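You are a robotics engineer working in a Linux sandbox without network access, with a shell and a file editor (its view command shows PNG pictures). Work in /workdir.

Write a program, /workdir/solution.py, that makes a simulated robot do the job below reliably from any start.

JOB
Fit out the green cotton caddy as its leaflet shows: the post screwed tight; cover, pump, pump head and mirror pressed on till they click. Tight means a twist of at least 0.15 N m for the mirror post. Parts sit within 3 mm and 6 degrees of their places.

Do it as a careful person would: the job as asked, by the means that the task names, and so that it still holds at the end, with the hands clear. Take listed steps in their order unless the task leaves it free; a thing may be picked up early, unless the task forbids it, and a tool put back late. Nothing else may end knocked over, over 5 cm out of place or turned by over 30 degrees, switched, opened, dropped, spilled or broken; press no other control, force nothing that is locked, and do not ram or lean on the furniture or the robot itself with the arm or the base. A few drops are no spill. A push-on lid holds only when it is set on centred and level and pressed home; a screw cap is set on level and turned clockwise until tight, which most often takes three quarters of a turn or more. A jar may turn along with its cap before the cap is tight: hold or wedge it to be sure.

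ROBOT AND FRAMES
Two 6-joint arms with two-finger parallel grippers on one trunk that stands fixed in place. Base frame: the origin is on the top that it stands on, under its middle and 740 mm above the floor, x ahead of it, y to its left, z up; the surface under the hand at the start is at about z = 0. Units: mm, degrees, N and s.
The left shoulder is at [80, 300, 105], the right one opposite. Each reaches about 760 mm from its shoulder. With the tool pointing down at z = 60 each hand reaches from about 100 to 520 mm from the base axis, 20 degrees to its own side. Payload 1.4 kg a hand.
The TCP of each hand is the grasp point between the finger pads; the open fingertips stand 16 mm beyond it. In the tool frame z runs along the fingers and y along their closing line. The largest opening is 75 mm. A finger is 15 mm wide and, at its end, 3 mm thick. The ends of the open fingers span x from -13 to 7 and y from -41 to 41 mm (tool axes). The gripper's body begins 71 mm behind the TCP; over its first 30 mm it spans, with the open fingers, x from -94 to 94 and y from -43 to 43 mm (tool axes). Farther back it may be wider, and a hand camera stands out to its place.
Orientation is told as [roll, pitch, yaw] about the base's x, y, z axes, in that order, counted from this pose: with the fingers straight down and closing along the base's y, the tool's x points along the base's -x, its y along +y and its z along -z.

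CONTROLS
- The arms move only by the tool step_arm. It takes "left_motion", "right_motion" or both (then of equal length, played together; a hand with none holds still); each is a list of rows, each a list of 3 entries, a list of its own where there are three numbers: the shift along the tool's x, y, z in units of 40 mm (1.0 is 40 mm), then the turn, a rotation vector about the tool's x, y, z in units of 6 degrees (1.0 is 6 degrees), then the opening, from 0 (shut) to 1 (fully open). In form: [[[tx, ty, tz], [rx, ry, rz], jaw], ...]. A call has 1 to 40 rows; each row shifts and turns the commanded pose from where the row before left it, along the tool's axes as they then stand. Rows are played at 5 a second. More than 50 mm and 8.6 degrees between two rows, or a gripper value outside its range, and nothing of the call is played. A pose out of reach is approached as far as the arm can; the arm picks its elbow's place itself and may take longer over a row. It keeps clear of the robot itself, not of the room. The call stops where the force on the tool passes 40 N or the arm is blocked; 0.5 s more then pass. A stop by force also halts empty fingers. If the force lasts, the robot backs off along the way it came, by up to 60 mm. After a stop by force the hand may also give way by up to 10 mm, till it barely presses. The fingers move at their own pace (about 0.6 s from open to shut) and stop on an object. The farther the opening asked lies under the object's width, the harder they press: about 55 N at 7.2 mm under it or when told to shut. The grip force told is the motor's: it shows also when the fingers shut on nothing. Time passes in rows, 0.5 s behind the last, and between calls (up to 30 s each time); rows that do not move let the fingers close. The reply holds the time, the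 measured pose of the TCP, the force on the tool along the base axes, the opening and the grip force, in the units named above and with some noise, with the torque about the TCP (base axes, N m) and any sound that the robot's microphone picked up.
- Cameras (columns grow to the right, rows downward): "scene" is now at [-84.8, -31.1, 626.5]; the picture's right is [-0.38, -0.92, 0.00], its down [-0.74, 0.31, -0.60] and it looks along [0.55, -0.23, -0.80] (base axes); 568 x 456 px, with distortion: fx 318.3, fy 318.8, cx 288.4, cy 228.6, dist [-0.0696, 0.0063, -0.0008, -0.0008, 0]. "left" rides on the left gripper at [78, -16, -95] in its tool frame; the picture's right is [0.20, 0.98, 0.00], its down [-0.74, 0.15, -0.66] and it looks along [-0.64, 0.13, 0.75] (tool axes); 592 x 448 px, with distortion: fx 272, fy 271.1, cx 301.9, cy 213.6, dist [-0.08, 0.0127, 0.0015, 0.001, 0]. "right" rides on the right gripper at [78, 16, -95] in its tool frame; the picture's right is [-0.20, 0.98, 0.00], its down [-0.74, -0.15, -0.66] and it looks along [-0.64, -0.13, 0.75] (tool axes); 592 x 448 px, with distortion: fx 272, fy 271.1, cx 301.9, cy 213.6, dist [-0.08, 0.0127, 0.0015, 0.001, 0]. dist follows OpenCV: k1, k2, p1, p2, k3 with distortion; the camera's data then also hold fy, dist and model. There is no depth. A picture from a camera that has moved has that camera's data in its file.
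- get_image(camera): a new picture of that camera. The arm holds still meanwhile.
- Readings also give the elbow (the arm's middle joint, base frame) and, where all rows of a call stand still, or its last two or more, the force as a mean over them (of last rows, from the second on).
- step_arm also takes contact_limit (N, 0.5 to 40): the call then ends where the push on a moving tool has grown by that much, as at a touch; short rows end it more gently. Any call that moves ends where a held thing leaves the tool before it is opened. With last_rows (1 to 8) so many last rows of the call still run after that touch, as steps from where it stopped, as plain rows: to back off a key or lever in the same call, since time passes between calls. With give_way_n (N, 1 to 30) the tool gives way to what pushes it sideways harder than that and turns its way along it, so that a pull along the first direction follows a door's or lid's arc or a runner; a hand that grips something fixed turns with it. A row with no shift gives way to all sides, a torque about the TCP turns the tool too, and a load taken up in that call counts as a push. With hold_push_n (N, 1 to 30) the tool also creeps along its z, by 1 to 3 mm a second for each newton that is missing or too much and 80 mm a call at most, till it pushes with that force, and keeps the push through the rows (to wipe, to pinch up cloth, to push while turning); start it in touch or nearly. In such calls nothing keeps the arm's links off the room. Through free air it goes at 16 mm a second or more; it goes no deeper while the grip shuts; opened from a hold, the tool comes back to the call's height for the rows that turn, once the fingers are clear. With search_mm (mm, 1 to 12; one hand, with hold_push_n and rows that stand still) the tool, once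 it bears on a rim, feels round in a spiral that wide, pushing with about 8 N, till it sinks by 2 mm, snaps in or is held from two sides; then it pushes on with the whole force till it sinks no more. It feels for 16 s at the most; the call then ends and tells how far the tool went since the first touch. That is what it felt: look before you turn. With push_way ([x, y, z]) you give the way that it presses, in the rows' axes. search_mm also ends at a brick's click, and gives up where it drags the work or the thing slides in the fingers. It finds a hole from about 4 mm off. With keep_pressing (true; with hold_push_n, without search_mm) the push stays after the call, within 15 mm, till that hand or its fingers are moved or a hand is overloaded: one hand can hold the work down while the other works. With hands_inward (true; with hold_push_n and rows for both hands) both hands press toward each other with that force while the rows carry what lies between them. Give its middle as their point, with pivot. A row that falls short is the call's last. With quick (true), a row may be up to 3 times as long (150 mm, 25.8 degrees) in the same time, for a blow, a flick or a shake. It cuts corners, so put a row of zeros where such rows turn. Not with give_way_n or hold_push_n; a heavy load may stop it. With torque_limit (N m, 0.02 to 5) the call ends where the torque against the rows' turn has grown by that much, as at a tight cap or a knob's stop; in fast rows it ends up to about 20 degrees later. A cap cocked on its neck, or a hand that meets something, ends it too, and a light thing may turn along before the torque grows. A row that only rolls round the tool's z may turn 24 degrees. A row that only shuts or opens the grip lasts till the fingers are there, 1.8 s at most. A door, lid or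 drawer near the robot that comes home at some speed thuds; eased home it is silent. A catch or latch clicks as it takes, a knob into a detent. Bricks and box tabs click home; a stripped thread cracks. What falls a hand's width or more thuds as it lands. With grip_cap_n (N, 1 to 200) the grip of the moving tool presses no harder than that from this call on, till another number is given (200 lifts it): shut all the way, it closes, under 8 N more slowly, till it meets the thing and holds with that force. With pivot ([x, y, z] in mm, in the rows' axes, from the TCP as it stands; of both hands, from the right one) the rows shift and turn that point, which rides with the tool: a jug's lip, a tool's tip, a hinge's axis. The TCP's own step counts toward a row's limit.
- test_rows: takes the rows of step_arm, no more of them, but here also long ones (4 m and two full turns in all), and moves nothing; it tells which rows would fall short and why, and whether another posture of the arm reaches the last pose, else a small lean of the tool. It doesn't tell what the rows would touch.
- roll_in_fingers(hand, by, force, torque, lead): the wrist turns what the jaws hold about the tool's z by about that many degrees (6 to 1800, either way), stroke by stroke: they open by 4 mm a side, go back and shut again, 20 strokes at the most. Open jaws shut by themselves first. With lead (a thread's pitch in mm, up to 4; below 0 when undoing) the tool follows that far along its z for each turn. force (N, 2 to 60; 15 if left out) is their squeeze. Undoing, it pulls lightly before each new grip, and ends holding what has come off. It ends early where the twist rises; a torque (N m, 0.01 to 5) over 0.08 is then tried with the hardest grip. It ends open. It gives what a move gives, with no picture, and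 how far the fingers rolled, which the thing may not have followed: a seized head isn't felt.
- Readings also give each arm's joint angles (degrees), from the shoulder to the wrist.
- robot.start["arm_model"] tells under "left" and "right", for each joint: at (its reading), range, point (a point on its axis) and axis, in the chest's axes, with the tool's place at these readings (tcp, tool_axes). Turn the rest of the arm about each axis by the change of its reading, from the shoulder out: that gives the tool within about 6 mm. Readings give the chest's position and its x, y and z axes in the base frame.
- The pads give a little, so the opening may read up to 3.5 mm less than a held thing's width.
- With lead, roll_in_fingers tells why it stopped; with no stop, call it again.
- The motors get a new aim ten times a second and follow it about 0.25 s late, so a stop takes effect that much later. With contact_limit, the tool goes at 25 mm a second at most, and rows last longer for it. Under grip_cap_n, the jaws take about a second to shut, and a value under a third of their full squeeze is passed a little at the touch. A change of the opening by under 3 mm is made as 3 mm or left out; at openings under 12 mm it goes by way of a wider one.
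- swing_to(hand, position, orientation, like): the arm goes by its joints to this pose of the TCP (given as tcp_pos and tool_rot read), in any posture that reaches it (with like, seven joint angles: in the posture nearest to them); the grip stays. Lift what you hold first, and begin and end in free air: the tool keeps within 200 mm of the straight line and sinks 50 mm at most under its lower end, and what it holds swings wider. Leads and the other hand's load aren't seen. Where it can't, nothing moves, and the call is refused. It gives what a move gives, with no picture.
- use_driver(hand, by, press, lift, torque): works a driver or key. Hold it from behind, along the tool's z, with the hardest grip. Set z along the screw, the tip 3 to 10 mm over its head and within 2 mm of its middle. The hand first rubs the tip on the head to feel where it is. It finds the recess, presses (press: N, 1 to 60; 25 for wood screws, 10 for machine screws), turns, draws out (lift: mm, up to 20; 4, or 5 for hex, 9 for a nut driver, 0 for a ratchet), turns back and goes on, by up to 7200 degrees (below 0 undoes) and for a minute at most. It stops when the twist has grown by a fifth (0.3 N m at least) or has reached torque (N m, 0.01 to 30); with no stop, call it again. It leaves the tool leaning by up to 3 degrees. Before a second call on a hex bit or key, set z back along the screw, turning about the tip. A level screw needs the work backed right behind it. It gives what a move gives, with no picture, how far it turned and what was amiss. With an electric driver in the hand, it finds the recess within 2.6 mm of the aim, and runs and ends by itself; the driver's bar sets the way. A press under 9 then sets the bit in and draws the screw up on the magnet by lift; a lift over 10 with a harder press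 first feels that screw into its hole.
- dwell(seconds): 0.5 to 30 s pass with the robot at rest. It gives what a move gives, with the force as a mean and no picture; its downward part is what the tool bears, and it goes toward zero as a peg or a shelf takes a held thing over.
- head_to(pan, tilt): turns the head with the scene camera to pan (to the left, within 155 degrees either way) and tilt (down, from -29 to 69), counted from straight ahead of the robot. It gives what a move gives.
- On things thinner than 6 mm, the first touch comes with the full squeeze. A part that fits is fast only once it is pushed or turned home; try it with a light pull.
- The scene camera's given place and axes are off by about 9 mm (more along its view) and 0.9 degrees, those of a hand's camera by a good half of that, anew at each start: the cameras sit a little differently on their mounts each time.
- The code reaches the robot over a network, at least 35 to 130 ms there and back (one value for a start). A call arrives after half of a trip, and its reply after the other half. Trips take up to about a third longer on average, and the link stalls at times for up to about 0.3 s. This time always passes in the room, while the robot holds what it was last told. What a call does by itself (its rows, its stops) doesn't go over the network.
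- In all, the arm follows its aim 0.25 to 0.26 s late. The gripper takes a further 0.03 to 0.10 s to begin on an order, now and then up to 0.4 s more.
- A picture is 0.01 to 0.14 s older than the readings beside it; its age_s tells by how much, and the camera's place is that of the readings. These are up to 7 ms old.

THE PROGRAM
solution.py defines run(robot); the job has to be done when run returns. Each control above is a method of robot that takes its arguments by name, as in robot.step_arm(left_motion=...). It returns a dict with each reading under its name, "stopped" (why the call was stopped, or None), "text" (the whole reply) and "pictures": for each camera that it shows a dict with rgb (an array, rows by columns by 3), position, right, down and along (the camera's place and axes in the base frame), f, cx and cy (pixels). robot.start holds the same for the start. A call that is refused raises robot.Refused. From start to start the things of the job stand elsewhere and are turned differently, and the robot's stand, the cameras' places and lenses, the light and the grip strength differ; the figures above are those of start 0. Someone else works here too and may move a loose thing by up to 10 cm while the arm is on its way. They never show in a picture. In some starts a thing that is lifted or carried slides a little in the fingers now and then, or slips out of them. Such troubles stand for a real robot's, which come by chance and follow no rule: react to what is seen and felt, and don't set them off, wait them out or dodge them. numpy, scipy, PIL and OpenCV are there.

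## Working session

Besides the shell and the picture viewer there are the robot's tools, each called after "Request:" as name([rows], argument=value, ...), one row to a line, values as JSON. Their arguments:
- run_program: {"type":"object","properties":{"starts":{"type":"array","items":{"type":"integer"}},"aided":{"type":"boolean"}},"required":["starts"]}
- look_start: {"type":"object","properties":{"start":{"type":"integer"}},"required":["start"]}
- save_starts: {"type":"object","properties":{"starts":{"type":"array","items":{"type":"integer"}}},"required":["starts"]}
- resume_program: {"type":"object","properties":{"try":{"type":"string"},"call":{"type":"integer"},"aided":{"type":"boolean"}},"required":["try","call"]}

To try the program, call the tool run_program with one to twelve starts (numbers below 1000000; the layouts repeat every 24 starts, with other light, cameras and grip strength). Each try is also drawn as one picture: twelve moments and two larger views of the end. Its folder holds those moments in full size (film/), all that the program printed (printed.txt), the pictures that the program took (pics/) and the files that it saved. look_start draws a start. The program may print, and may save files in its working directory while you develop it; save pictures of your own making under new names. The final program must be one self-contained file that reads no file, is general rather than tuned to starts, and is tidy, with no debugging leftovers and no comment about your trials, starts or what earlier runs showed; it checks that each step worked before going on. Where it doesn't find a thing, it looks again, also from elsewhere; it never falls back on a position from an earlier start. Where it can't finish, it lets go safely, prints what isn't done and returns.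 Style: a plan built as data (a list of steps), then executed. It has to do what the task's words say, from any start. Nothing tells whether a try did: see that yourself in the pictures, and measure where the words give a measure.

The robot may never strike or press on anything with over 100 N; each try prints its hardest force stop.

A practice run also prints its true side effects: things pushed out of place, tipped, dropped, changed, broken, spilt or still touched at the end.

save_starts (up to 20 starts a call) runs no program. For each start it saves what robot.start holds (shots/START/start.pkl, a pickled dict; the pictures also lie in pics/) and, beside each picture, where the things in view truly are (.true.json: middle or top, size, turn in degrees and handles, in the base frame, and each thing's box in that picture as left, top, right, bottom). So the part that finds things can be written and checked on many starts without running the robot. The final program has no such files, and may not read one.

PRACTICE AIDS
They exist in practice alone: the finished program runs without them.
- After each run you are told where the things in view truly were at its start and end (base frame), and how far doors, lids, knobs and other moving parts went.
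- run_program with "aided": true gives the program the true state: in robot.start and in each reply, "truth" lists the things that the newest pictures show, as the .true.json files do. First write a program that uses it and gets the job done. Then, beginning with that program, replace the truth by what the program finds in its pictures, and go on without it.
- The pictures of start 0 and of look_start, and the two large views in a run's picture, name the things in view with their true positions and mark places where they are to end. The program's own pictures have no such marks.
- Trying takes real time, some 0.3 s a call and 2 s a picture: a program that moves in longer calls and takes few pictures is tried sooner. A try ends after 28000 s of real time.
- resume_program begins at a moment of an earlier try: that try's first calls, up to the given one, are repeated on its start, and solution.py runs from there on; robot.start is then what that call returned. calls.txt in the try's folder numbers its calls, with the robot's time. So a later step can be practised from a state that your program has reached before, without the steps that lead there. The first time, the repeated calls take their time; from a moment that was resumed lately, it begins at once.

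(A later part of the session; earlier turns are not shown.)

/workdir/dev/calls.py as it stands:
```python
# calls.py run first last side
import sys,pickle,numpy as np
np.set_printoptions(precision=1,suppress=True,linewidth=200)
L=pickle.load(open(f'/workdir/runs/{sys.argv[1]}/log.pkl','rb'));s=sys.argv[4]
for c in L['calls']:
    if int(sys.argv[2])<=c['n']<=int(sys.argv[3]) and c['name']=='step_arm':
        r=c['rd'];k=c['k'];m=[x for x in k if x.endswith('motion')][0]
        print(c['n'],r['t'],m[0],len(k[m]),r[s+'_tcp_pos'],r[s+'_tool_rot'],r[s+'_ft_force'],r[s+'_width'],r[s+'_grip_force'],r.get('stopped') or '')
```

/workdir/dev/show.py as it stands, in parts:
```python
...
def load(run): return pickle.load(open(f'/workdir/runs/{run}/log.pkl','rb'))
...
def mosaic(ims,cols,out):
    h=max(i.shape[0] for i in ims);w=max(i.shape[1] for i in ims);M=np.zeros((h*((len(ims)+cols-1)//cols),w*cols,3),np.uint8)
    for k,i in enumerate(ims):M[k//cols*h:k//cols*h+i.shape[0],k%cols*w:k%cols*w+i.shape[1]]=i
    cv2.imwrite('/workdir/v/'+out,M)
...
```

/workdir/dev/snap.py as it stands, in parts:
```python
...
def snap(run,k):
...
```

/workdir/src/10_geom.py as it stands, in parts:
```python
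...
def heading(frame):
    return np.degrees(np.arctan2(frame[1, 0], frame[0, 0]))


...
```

```bash
cd /workdir; python dev/calls.py 029_start5 196 300 left; echo; python dev/calls.py 029_start5 205 220 right; grep -n "left the tool" runs/0*/out.txt | cut -c1-120
```

```text
196 403.4 r 11 [261.2, -33.1, 23.2] [4.0, -30.0, -33.6] [-1.2, 0.1, 11.2] 0.7 0.1 
197 406.2 r 11 [261.2, -33.1, 23.2] [4.0, -30.0, -33.6] [-1.5, 2.1, 11.5] 0.7 0.1 
198 406.9 r 1 [261.2, -33.1, 23.2] [4.0, -30.0, -33.6] [0.2, 0.4, 10.4] 0.7 0.0 
199 408.3 r 3 [261.2, -33.1, 23.2] [4.1, -30.0, -33.6] [-1.3, 0.3, 11.1] 0.7 0.1 
200 416.9 r 40 [261.2, -33.1, 23.2] [4.1, -30.0, -33.6] [-0.4, 0.9, 10.7] 0.7 0.0 
201 418.0 r 2 [261.2, -33.1, 23.2] [4.1, -30.0, -33.6] [-0.9, 0.7, 11.0] 0.7 0.0 
202 420.4 r 9 [261.2, -33.1, 23.2] [4.1, -30.0, -33.6] [-0.8, 1.0, 11.5] 0.7 0.1 
203 422.1 r 3 [261.2, -33.1, 23.2] [4.1, -30.0, -33.6] [-1.2, 0.4, 11.2] 0.7 0.1 
204 423.3 r 3 [261.2, -33.1, 23.2] [4.1, -30.0, -33.6] [-0.6, 1.1, 10.8] 0.7 0.0 
205 426.3 r 12 [261.2, -33.1, 23.2] [4.1, -30.0, -33.6] [-0.5, -0.2, 11.1] 0.7 0.0 
206 429.1 r 11 [261.3, -33.1, 23.2] [4.1, -30.0, -33.6] [-0.5, 0.9, 11.3] 0.7 0.2 
207 431.8 r 11 [261.2, -33.1, 23.2] [4.1, -30.0, -33.6] [0.1, 0.1, 10.7] 0.7 0.0 
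208 434.6 r 11 [261.2, -33.1, 23.2] [4.1, -30.0, -33.6] [-1.0, 0.9, 11.0] 0.7 0.1 
209 435.4 r 1 [261.2, -33.1, 23.2] [4.1, -30.0, -33.6] [-1.2, 1.0, 10.5] 0.7 0.2 
210 437.1 r 3 [261.2, -33.1, 23.2] [4.1, -29.9, -33.6] [-0.5, 0.4, 11.2] 0.7 0.1 
211 445.7 r 40 [261.2, -33.1, 23.2] [4.1, -29.9, -33.6] [-1.0, 1.0, 10.8] 0.7 0.0 
212 446.5 r 1 [261.2, -33.1, 23.2] [4.1, -30.0, -33.6] [-0.5, 0.8, 12.1] 0.7 0.0 
213 448.9 r 9 [261.2, -33.1, 23.2] [4.1, -30.0, -33.6] [-0.5, 0.4, 11.3] 0.7 0.0 
214 450.6 r 3 [261.2, -33.1, 23.2] [4.1, -30.0, -33.6] [-0.5, 0.7, 10.6] 0.7 0.1 
215 451.8 r 3 [261.2, -33.1, 23.2] [4.1, -30.0, -33.6] [-0.3, 0.2, 11.7] 0.7 0.2 
216 455.6 r 12 [263.0, -35.0, 24.7] [3.9, -30.6, -33.4] [0.3, -0.6, 0.8] 0.7 0.1 stopped in row 12 (right hand): the held thing left the tool; the commanded pose is now the measured one
217 456.3 r 1 [262.9, -35.0, 24.7] [3.9, -30.6, -33.4] [0.3, 0.2, 0.2] 0.7 0.1 
218 457.7 r 3 [262.9, -35.0, 24.7] [3.9, -30.6, -33.4] [-0.3, 0.2, 0.5] 0.7 0.1 
219 459.5 r 6 [262.9, -35.0, 24.7] [3.9, -30.6, -33.4] [0.3, 0.6, -0.4] 0.7 0.1 
220 460.9 r 4 [262.9, -35.0, 24.7] [3.9, -30.6, -33.4] [-0.1, 0.1, 0.0] 0.7 0.0 
221 467.1 r 28 [262.8, -34.9, 24.6] [3.9, -30.6, -33.4] [0.3, 0.3, -0.4] 0.7 0.1 
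222 470.1 r 12 [262.8, -34.8, 24.5] [3.9, -30.5, -33.4] [-0.1, 0.8, 0.4] 0.7 0.0 
223 473.2 l 12 [260.3, -28.3, 265.8] [-0.6, -38.4, -30.6] [-2.0, 6.7, -6.4] 0.7 0.0 
224 477.9 l 21 [190.1, 468.1, 193.6] [-5.3, -22.8, 47.7] [0.8, 1.6, 1.6] 0.7 0.1 
225 478.7 l 1 [188.2, 465.2, 186.4] [-5.4, -22.2, 47.7] [1.0, 2.1, 2.6] 0.7 0.0 
227 495.4 r 15 [188.0, 464.8, 185.9] [-5.4, -22.1, 47.8] [-0.4, 2.1, 1.6] 0.7 0.0 
228 498.4 r 12 [188.2, 464.8, 185.8] [-5.4, -22.1, 47.7] [0.5, 1.7, 1.9] 0.7 0.0 
229 502.4 r 17 [188.2, 464.8, 185.7] [-5.4, -22.1, 47.8] [0.7, 2.3, 2.0] 0.7 0.1 
230 505.4 r 12 [188.2, 464.8, 185.7] [-5.4, -22.1, 47.7] [1.0, 1.7, 1.6] 0.7 0.0 
231 506.6 r 3 [188.2, 464.7, 185.7] [-5.4, -22.1, 47.8] [0.5, 0.8, 2.3] 0.7 0.1 
232 509.9 r 13 [188.1, 464.7, 185.6] [-5.4, -22.1, 47.8] [0.6, 0.7, 1.8] 0.7 0.1 
233 510.7 r 1 [188.1, 464.7, 185.6] [-5.4, -22.1, 47.8] [1.4, 1.4, 0.9] 0.7 0.2 
235 512.4 r 2 [188.1, 464.7, 185.6] [-5.4, -22.1, 47.8] [-0.5, 1.1, 1.8] 0.7 0.1 
237 514.4 r 6 [188.1, 464.7, 185.6] [-5.4, -22.1, 47.8] [0.7, 1.5, 1.4] 0.7 0.1 
239 516.5 r 3 [188.1, 464.6, 185.5] [-5.4, -22.1, 47.8] [0.7, 0.0, 1.2] 0.7 0.0 
240 517.6 r 3 [188.1, 464.6, 185.5] [-5.4, -22.1, 47.8] [1.0, 1.2, 0.8] 0.7 0.1 
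241 520.0 l 3 [188.1, 464.6, 185.5] [-5.4, -22.1, 47.8] [0.5, 0.4, 1.4] 0.7 0.2 
242 524.8 l 21 [264.7, -38.4, 176.0] [-0.1, -37.7, -30.8] [-2.2, 7.4, -4.5] 0.7 0.0 
243 526.4 l 5 [273.6, -55.3, 95.3] [-1.0, -38.9, -30.2] [-0.7, -1.6, 1.9] 0.7 0.0 
244 528.1 l 6 [277.4, -57.4, 59.7] [-0.5, -38.1, -30.2] [-0.6, 0.4, 1.9] 0.7 0.1 
245 529.5 l 4 [263.4, -37.5, 30.4] [3.2, -31.4, -33.2] [-0.5, -0.3, 1.4] 0.7 0.1 
246 531.9 r 9 [263.4, -37.3, 30.1] [3.3, -31.4, -33.2] [-0.4, -0.4, 1.8] 0.7 0.2 
247 534.1 r 8 [263.4, -37.2, 30.0] [3.3, -31.4, -33.2] [-1.2, -0.5, 1.2] 0.7 0.0 
248 534.8 r 1 [263.4, -37.1, 29.9] [3.3, -31.4, -33.2] [1.0, 0.2, 1.3] 0.7 0.1 
249 536.2 r 3 [263.3, -37.0, 29.7] [3.3, -31.3, -33.2] [-0.4, 1.2, 1.4] 0.7 0.1 
250 538.0 r 6 [263.3, -36.9, 29.6] [3.3, -31.3, -33.2] [-0.4, 0.5, 1.2] 0.7 0.1 
251 539.4 r 4 [263.3, -36.8, 29.4] [3.3, -31.3, -33.2] [0.2, 0.7, 0.5] 0.7 0.1 
252 542.4 r 12 [263.2, -36.6, 29.2] [3.3, -31.3, -33.2] [0.4, 0.5, 1.5] 0.7 0.0 
253 545.5 l 12 [260.5, -29.4, 266.5] [-0.6, -38.4, -30.7] [-1.0, 4.7, -5.6] 0.7 0.0 
254 550.2 l 21 [190.4, 468.9, 197.8] [-5.0, -22.9, 47.8] [1.5, 2.6, 3.5] 0.7 0.0 
255 551.0 l 1 [188.9, 465.6, 189.5] [-5.2, -22.1, 47.8] [1.0, 1.6, 3.7] 0.7 0.1 
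256 553.2 r 3 [188.9, 465.5, 189.4] [-5.2, -22.1, 47.8] [0.4, 1.1, 3.1] 0.7 0.1 
257 557.5 r 18 [188.8, 465.4, 189.2] [-5.2, -22.0, 47.8] [0.9, 1.8, 3.4] 0.7 0.1 
258 558.6 r 3 [188.8, 465.4, 189.2] [-5.2, -22.0, 47.8] [1.6, 1.0, 1.6] 0.7 0.2 
261 562.3 r 2 [188.8, 465.3, 189.1] [-5.2, -22.0, 47.8] [0.8, 2.1, 2.1] 0.7 0.1 
263 564.1 r 5 [188.8, 465.3, 189.0] [-5.2, -22.0, 47.8] [0.7, 1.3, 2.3] 0.7 0.0 
266 567.6 r 3 [188.4, 465.3, 188.7] [-5.2, -22.0, 47.8] [0.9, 1.7, 3.2] 0.7 0.0 
267 568.7 r 3 [188.4, 465.3, 188.7] [-5.2, -22.0, 47.8] [0.2, 1.3, 2.4] 0.7 0.1 
268 569.7 r 2 [188.4, 465.3, 188.7] [-5.2, -22.0, 47.8] [1.4, 1.4, 2.5] 0.7 0.1 
270 574.2 r 16 [188.6, 465.1, 188.5] [-5.2, -22.0, 47.7] [0.7, 2.1, 1.8] 0.7 0.0 
272 576.5 r 4 [188.5, 465.1, 188.5] [-5.2, -22.0, 47.8] [0.1, 1.8, 2.6] 0.7 0.0 
274 578.9 r 4 [188.5, 465.0, 188.4] [-5.2, -22.0, 47.8] [-0.3, 1.9, 2.0] 0.7 0.1 
275 580.6 r 6 [188.5, 465.0, 188.4] [-5.2, -22.0, 47.8] [-0.1, 1.8, 1.0] 0.7 0.0 
277 582.5 r 2 [188.5, 465.0, 188.3] [-5.2, -22.0, 47.8] [0.9, 1.7, 2.4] 0.7 0.0 
278 583.7 r 3 [188.5, 464.9, 188.3] [-5.2, -22.0, 47.8] [1.3, 2.7, 1.4] 0.7 0.1 
279 584.7 r 2 [188.5, 464.9, 188.3] [-5.2, -22.0, 47.8] [0.8, 2.0, 2.1] 0.7 0.1 
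280 585.5 r 1 [188.5, 464.9, 188.2] [-5.2, -22.0, 47.8] [-0.4, 0.8, 2.3] 0.7 0.0 
281 586.8 r 3 [188.4, 464.9, 188.2] [-5.2, -22.0, 47.7] [0.7, 1.2, 2.2] 0.7 0.1 
282 588.4 r 5 [188.4, 464.9, 188.2] [-5.2, -22.0, 47.8] [0.6, 2.1, 0.6] 0.7 0.1 
284 591.6 r 8 [188.6, 464.9, 188.1] [-5.2, -22.0, 47.7] [1.0, 1.7, 1.0] 0.7 0.0 
285 595.6 r 17 [188.6, 464.9, 188.1] [-5.2, -22.0, 47.7] [0.6, 1.4, 0.6] 0.7 0.1 
286 596.4 r 1 [188.6, 464.9, 188.1] [-5.2, -22.0, 47.7] [0.4, 1.7, 1.2] 0.7 0.1 
287 597.9 l 3 [188.8, 465.3, 188.3] [-5.3, -22.2, 47.9] [0.7, 0.7, 1.2] 51.8 0.1 
288 602.3 l 18 [449.3, 96.4, 164.0] [9.9, -29.6, -104.1] [-8.3, 3.8, -4.9] 51.8 0.0 
289 603.2 l 2 [453.9, 92.2, 139.6] [10.2, -29.7, -104.4] [2.8, 0.5, 3.6] 51.8 0.0 
292 606.3 l 2 [450.4, 86.0, 124.3] [9.4, -29.4, -105.8] [4.8, -1.9, 2.5] 51.8 0.1 
294 608.6 l 7 [456.0, 80.4, 89.6] [10.1, -29.4, -106.6] [3.8, -0.2, 2.2] 51.8 0.1 
296 609.9 l 2 [451.6, 84.2, 79.8] [9.2, -29.5, -105.1] [7.3, -2.3, 0.8] 51.8 0.0 
298 610.9 l 1 [449.1, 84.7, 78.5] [8.5, -29.3, -105.2] [-2.5, 1.4, -0.7] 51.8 0.0 
300 613.8 l 10 [440.8, 105.4, 253.2] [22.2, -30.8, -110.9] [-4.5, 0.7, -5.1] 51.8 0.0 

205 426.3 r 12 [275.5, -236.5, 109.9] [-0.2, 0.8, 77.6] [-2.2, -0.5, 2.2] 21.0 42.1 
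206 429.1 r 11 [280.5, -238.4, 109.5] [-1.5, -0.8, 17.2] [-1.7, -1.9, 2.6] 20.9 42.1 
207 431.8 r 11 [280.6, -244.1, 108.7] [-1.1, -2.7, -43.0] [3.7, 0.7, 4.3] 21.0 42.8 
208 434.6 r 11 [274.6, -247.2, 107.5] [0.5, -3.4, -104.4] [3.3, -1.7, 4.0] 21.1 43.2 
209 435.4 r 1 [275.4, -247.6, 107.6] [0.7, -3.5, -105.0] [4.6, -1.5, 1.3] 21.1 43.6 
210 437.1 r 3 [275.7, -248.1, 107.6] [0.7, -3.5, -105.2] [0.1, -0.8, 0.2] 40.1 0.0 
211 445.7 r 40 [269.9, -239.4, 108.7] [0.9, 0.6, 128.6] [2.9, 2.4, 2.4] 40.1 0.1 
212 446.5 r 1 [269.5, -240.4, 108.9] [0.9, 0.5, 134.5] [0.7, 3.4, 1.4] 40.1 0.0 
213 448.9 r 9 [269.4, -240.6, 107.2] [1.6, 0.5, 134.7] [-1.8, -0.2, -0.2] 40.1 0.2 
214 450.6 r 3 [270.4, -239.9, 106.8] [1.4, 0.4, 134.7] [-2.4, -0.3, -0.3] 21.0 41.7 
215 451.8 r 3 [270.4, -240.0, 106.8] [1.4, 0.4, 134.7] [-1.6, 0.5, 0.9] 21.0 42.0 
216 455.6 r 12 [279.0, -225.0, 103.9] [-0.2, -2.4, 75.1] [-0.2, 0.2, -0.5] 0.4 0.0 stopped in row 12 (right hand): the held thing left the tool; the commanded pose is now the measured one
217 456.3 r 1 [279.0, -225.0, 103.9] [-0.2, -2.4, 75.1] [0.5, 0.3, 0.0] 0.4 0.1 
218 457.7 r 3 [278.9, -224.9, 103.9] [-0.3, -2.4, 75.2] [1.2, 1.0, 0.9] 29.4 0.0 
219 459.5 r 6 [277.3, -225.7, 147.6] [-0.3, -2.4, 75.2] [-4.4, -2.2, -3.7] 29.4 0.0 
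220 460.9 r 4 [280.3, -225.1, 216.7] [-9.0, -9.1, 76.0] [1.0, -0.4, -0.7] 29.4 0.0 
runs/019_start5/out.txt:41:[123 250]    SAYS step_arm stopped in row 11 (right hand): the held thing left the tool; the 
runs/024_start33/out.txt:102:[252 523]    SAYS step_arm stopped in row 6 (right hand): the held thing left the tool; the
runs/025_start34/out.txt:141:[306 593]    SAYS step_arm stopped in row 5 (left hand): the held thing left the tool; the 
runs/025_start38/out.txt:118:[278 572]    SAYS step_arm stopped in row 6 (left hand): the held thing left the tool; the 
runs/025_start48/out.txt:113:[277 566]    SAYS step_arm stopped in row 2 (left hand): the held thing left the tool; the 
runs/029_start24/out.txt:77:[222 456]    SAYS step_arm stopped in row 12 (right hand): the held thing left the tool; the
runs/029_start5/out.txt:78:[216 456]    SAYS step_arm stopped in row 12 (right hand): the held thing left the tool; the 
```

```bash
cd /workdir; grep -n "SURVEY\|TRUTH\|STEP\|TROUBLE" runs/029_start41/out.txt | cut -c1-230 | head -50; echo; grep -n "STEP head" -A3 runs/025_start41/out.txt | cut -c1-200; cat dev/x3.py dev/build.sh dev/lib.py dev/show.py
```

```text
1:[8 12] SURVEY missing [] cadd 0 leaf -1 rack -1 pump 1 brus 1 spat 1 mirr 1 dish 1 post 0 pot 2 bott 1 tube 3 pads 2 pads 2 bund 2 cove 1 head 1 lid 2 cup -1
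7:[89 190] STEP dish right tilt 5 cost 2.9 goal [ 311.9 -150.8   19. ] 0
32:[118 227] STEP post right tilt 0 cost 2.1 goal [ 312.  -151.    22.4] 0
78:[223 465] STEP pot left tilt 15 cost 4.3 goal [297.9 -23.2   5. ] 0
79:[227 475]    TRUTH mirror post [302.0, -155.0, 76.0] -> [303.0, -155.0, 71.0] yaw -40.0 tilt 0
105:[259 525] STEP bottle left tilt 20 cost 4.3 goal [298.8 -85.2   5. ] 0
133:[296 579] STEP tube left tilt 10 cost 1.9 goal [300.1  45.3   5. ] 0
155:[325 611] STEP pads 1 left tilt 5 cost 4.8 goal [300.8  44.7   9. ] 0
180:[353 647] STEP pads 2 left tilt 5 cost 4.3 goal [300.2  44.6  39. ] 0
181:[358 656]    TRUTH cotton bud bundle [475.0, 112.0, 36.0] -> [457.0, 19.0, 36.0] yaw -104.0 tilt 0
183:[358 656] TROUBLE the bundle has been moved
184:[362 663] SURVEY missing ['head'] cadd 0 leaf -1 rack -1 pump 1 brus 1 spat 1 mirr 2 dish 1 post 0 pot 1 bott 2 tube 1 pads 2 pads 1 bund 1 cove 6 lid 2 cup -1
185:[364 669] SURVEY missing [] cadd 0 leaf -1 rack -1 pump 1 brus 1 spat 1 mirr 2 dish 1 post 0 pot 1 bott 2 tube 1 pads 2 pads 1 bund 1 cove 6 lid 2 cup -1 head 15
186:[364 669] STEP pads 2 left tilt 5 cost 4.3 goal [300.2  44.6  39. ] 0
210:[389 707] STEP bundle left tilt 15 cost 3.4 goal [299.1 -24.9   9. ] 0
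241:[423 744] STEP pump right tilt 15 cost 6.9 goal [299.7 -85.9  23. ] 0
279:[463 806] STEP cover right tilt 10 cost 2.6 goal [298.6 -23.3  35. ] 0
313:[498 846] TROUBLE no hand can bring the head to its place
314:[501 853] SURVEY missing [] cadd 0 leaf -1 rack -1 brus 1 spat 2 mirr 3 dish 1 post 0 pot 1 bott 0 tube 1 pads 2 pads 2 bund 2 pump 0 cove 1 head 15 lid 3 cup -1
315:[501 853] TROUBLE no hand can bring the head to its place
316:[502 853] SURVEY missing [] cadd 0 leaf -1 rack -1 brus 1 spat 2 mirr 3 dish 1 post 0 pot 1 bott 0 tube 1 pads 2 pads 2 bund 2 pump 0 cove 1 head 15 lid 3 cup -1
317:[502 853] TROUBLE no hand can bring the head to its place
318:[503 853] SURVEY missing [] cadd 0 leaf -1 rack -1 brus 1 spat 2 mirr 3 dish 1 post 0 pot 1 bott 0 tube 1 pads 2 pads 2 bund 2 pump 0 cove 1 head 15 lid 3 cup -1
319:[503 853] TROUBLE no hand can bring the head to its place
320:[504 853] SURVEY missing [] cadd 0 leaf -1 rack -1 brus 1 spat 2 mirr 3 dish 1 post 0 pot 1 bott 0 tube 1 pads 2 pads 2 bund 2 pump 0 cove 1 head 15 lid 3 cup -1
321:[504 853] TROUBLE no hand can bring the head to its place
322:[505 853] SURVEY missing [] cadd 0 leaf -1 rack -1 brus 1 spat 2 mirr 3 dish 1 post 0 pot 1 bott 0 tube 1 pads 2 pads 2 bund 2 pump 0 cove 1 head 16 lid 3 cup -1
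323:[505 853] TROUBLE no hand can bring the head to its place

303:[483 827] STEP head right tilt 10 cost 2.0
304-[488 833]    TRUTH bud cover [291.0, -28.0, 64.0] -> [292.0, -28.0, 62.0] yaw -68.0 tilt 0
305-[489 833]   part head [ 0.  -2.5 -0.7  0.   0.   0. ] [0.6, 0.87, 0.07, 102.0, 1.0]
306-[489 833]  replan head right tilt 10 cost 2.0
_do=Job.do
def _logged_do(job,step):
    STATE['quiet']=[a for a,v in NAMES.items() if v==kind(step.part)][0];k=PLAN.index(step)
    if k not in LOG.get('snaps',{}):snapshot(job,k)
    _do(job,step)
    tp=true_poses(STATE['last'] or []);C=dict(tp).get('caddy')
    if C is not None: log('  true',[(twist(inv(C)@T)[:3],t['tilt']) for (n,T),t in zip(tp,[t for t in STATE['last'] if t['name'] in NAMES]) if n==kind(step.part)])
Job.do=_logged_do
def main(robot):
    job,first=restore(robot)
    if job is None:return true_run(robot)
    for step in PLAN[first:globals().get('LAST',15)]:job.persist(job.do,step)
    job.stand_back()
#!/bin/bash
# build.sh [extra dev file]: solution.py = sources (+ hooks + the dev file)
cd /workdir
if [ -z "$1" ]; then cat src/*.py > solution.py; else
 { cat src/*.py; echo; echo 'true_run=globals().get("run")'; sed -n '/^NAMES=/,$p' dev/dims.py; cat dev/hooks.py "$@"; } > solution.py; fi
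python -c "import ast;ast.parse(open('solution.py').read())"
import glob,pickle,sys,time
for _f in sorted(glob.glob('/workdir/src/*.py'))+['/workdir/dev/dims.py']: exec(compile(open(_f).read(),_f,'exec'))
from sheet import sheet
np.set_printoptions(precision=2,suppress=True,linewidth=200)
def camT(d):
    u,_,v=np.linalg.svd(np.array([d['right'],d['down'],d['along']]).T);return pose(d['position'],u@v)
def draw(p,items,scale=3,pad=25,size=None):
    im=cv2.resize(np.clip(p.rgb[:,:,::-1]*1.15,0,255).astype(np.uint8),None,fx=scale,fy=scale,interpolation=cv2.INTER_CUBIC);U=[]
    for sh,T in items:
        w=p.edges(sh,T);ok=p.unblocked(w.points,T);U.append(w.pixels[ok])
        for u,o in zip(w.pixels[ok],w.outline[ok]):cv2.circle(im,tuple(((u+.5)*scale).astype(int)),1,(0,0,255) if o else (255,255,0),-1)
    U=np.vstack(U)
    if len(U) and pad:
        a=np.maximum(0,(U.min(0)-pad)*scale).astype(int);b=((U.max(0)+pad)*scale).astype(int);im=im[a[1]:b[1],a[0]:b[0]]
    if size:
        k=size/max(im.shape[:2]);im=cv2.resize(im,None,fx=k,fy=k,interpolation=cv2.INTER_AREA)
    return im[::-1,::-1].copy() if p.rgb.shape[1]==592 else im
# show.py run call[:name] ... : the fits of those calls drawn on their pictures
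from lib import *
def load(run): return pickle.load(open(f'/workdir/runs/{run}/log.pkl','rb'))
def pic(L,d):
    P=L['pics'][d['id']];p=Picture(dict(P['data'],rgb=cv2.imdecode(P['data']['rgb'],1)),d["camera"],d["gain"]);p.blockers=d['blockers'].astype(float);p.tool=d['tool'];p.truth=P['truth'];return p
def mosaic(ims,cols,out):
    h=max(i.shape[0] for i in ims);w=max(i.shape[1] for i in ims);M=np.zeros((h*((len(ims)+cols-1)//cols),w*cols,3),np.uint8)
    for k,i in enumerate(ims):M[k//cols*h:k//cols*h+i.shape[0],k%cols*w:k%cols*w+i.shape[1]]=i
    cv2.imwrite('/workdir/v/'+out,M)
if __name__=='__main__':
    L=load(sys.argv[1]);ims=[];size=640 if len(sys.argv)<7 else 440
    for a in sys.argv[2:]:
        n,*nm=a.split(':');F={f['name']:f for f in L['fits'] if f['n']==int(n) and (not nm or f['name'] in nm)}
        if not F:
            P=next(p for p in L['pics'] if p['n']==int(n));im=cv2.imdecode(P['data']['rgb'],1)[:,:,::-1];im=im[::-1,::-1] if im.shape[1]==592 else im
            im=cv2.resize(im,None,fx=size/592,fy=size/592)
        else:
            f=list(F.values())[-1];p=pic(L,f['pics'][0])
            if len(F)>1:p.blockers=p.blockers[:10]
            im=draw(p,[(SHAPES[k],g['match'][0]) for k,g in F.items()],3,25 if nm else 0,size)
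        im=np.ascontiguousarray(im);cv2.putText(im,a,(4,14),0,.5,(0,255,255));ims.append(im)
    mosaic(ims,2 if len(ims)<5 else 3,'s.png')
```

```bash
cd /workdir/dev; cat > /tmp/q.py <<'E'
from snap import *
L,room,arms,S=snap('029_start41',10)
for n,T in room.poses.items():print(n,T[:3,3].round(1),round(heading(T)))
print(S['job']['first_poses']['head'][:3,3])
for n in (362,364):
  P=[p for p in L['pics'] if p['n']==n][0]
  print(n,[(t['name'],t['centre']) for t in P['truth'] if 'head' in t['name'] or 'cover' in t['name']])
  for f in L['fits']:
    if f['n']==n and f['name']=='head':print('  ',f['match'][0][:3,3].round(),np.round(f['match'][1:],2))
E
cp /tmp/q.py q.py; python q.py; python - <<'E'
import sys;sys.path.insert(0,'/workdir/dev')
from show import *
L=load('029_start41')
ims=[cv2.resize(cv2.imdecode(p['data']['rgb'],1)[:,:,::-1],None,fx=1.5,fy=1.5) for p in L['pics'] if p['n'] in(362,364)]
mosaic(ims,2,'s.png')
E
```

```text
caddy [298.4 -50.8   0. ] -90
leaflet [ 545.7 -101.     0. ] 1
rack [ 401.5 -309.     0. ] 21
brush [ 374.9 -318.    24. ] 21
spatula [ 422. -301.   24.] 21
mirror [ 475.1 -280.3   44. ] 111
dish [ 311.3 -149.8   19. ] -4
post [ 311.3 -149.8   22.4] 87
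pot [298.4 -22.8   5. ] 13
bottle [298.4 -84.8   5. ] -90
tube [298.5  46.2   5. ] 12
pads 1 [298.5  46.2   9. ] 12
lid [392.5 119.1   0. ] 0
cup [302.7 311.4   0. ] 0
head [ 411.4 -180.4   15.4] 163
pads 2 [298.5  46.2  39. ] -36
bundle [298.4 -22.8   9. ] -19
pump [298.4 -84.8  23. ] 41
cover [298.4 -22.8  35. ] 43
[ 397.42 -176.78    0.  ]
362 [('bud cover', [479.0, -140.0, 27.0]), ('pump head', [388.0, -181.0, 11.0])]
   [ 178. -424.    0.] [0.54 0.23 0.58 6.   0.25]
   [321. 324.   0.] [ 0.33  0.    0.   24.    1.  ]
   [ 358. -358.    0.] [0.33 0.   0.   2.   0.08]
   [293. 298.   0.] [ 0.21  0.    0.   23.    1.  ]
   [ 218. -429.    0.] [ 0.48  0.72  0.24 23.    1.  ]
   [419. 308.   0.] [ 0.36  0.    0.05 25.    1.  ]
364 [('bud cover', [479.0, -140.0, 27.0]), ('pump head', [388.0, -181.0, 11.0])]
   [ 189. -454.    0.] [0.53 0.14 0.74 6.   0.25]
   [293. 298.   0.] [ 0.31  0.01  0.   17.    0.74]
   [326. 322.   0.] [0. 0. 0. 0. 0.]
   [411. 300.   0.] [ 0.3   0.    0.19 26.    1.  ]
   [ 594. -290.    0.] [0. 0. 0. 0. 0.]
   [ 358. -360.    0.] [0.28 0.   0.   2.   0.08]
   [ 411. -180.   15.] [ 0.63  0.55  0.33 21.    0.84]
   [ 605. -293.   15.] [0. 0. 0. 0. 0.]
   [ 605. -269.   15.] [0. 0. 0. 0. 0.]
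   [ 592. -352.   15.] [0. 0. 0. 0. 0.]
   [ 371. -367.   15.] [0.29 0.   0.37 3.   0.12]
   [ 605. -228.   15.] [0. 0. 0. 0. 0.]
   [593. -32.  15.] [0. 0. 0. 0. 0.]
   [595.  11.  15.] [0. 0. 0. 0. 0.]
   [309. -52.  15.] [ 0.44  0.02  0.02 17.    0.47]
   [333. -25.  15.] [0. 0. 0. 0. 0.]
```

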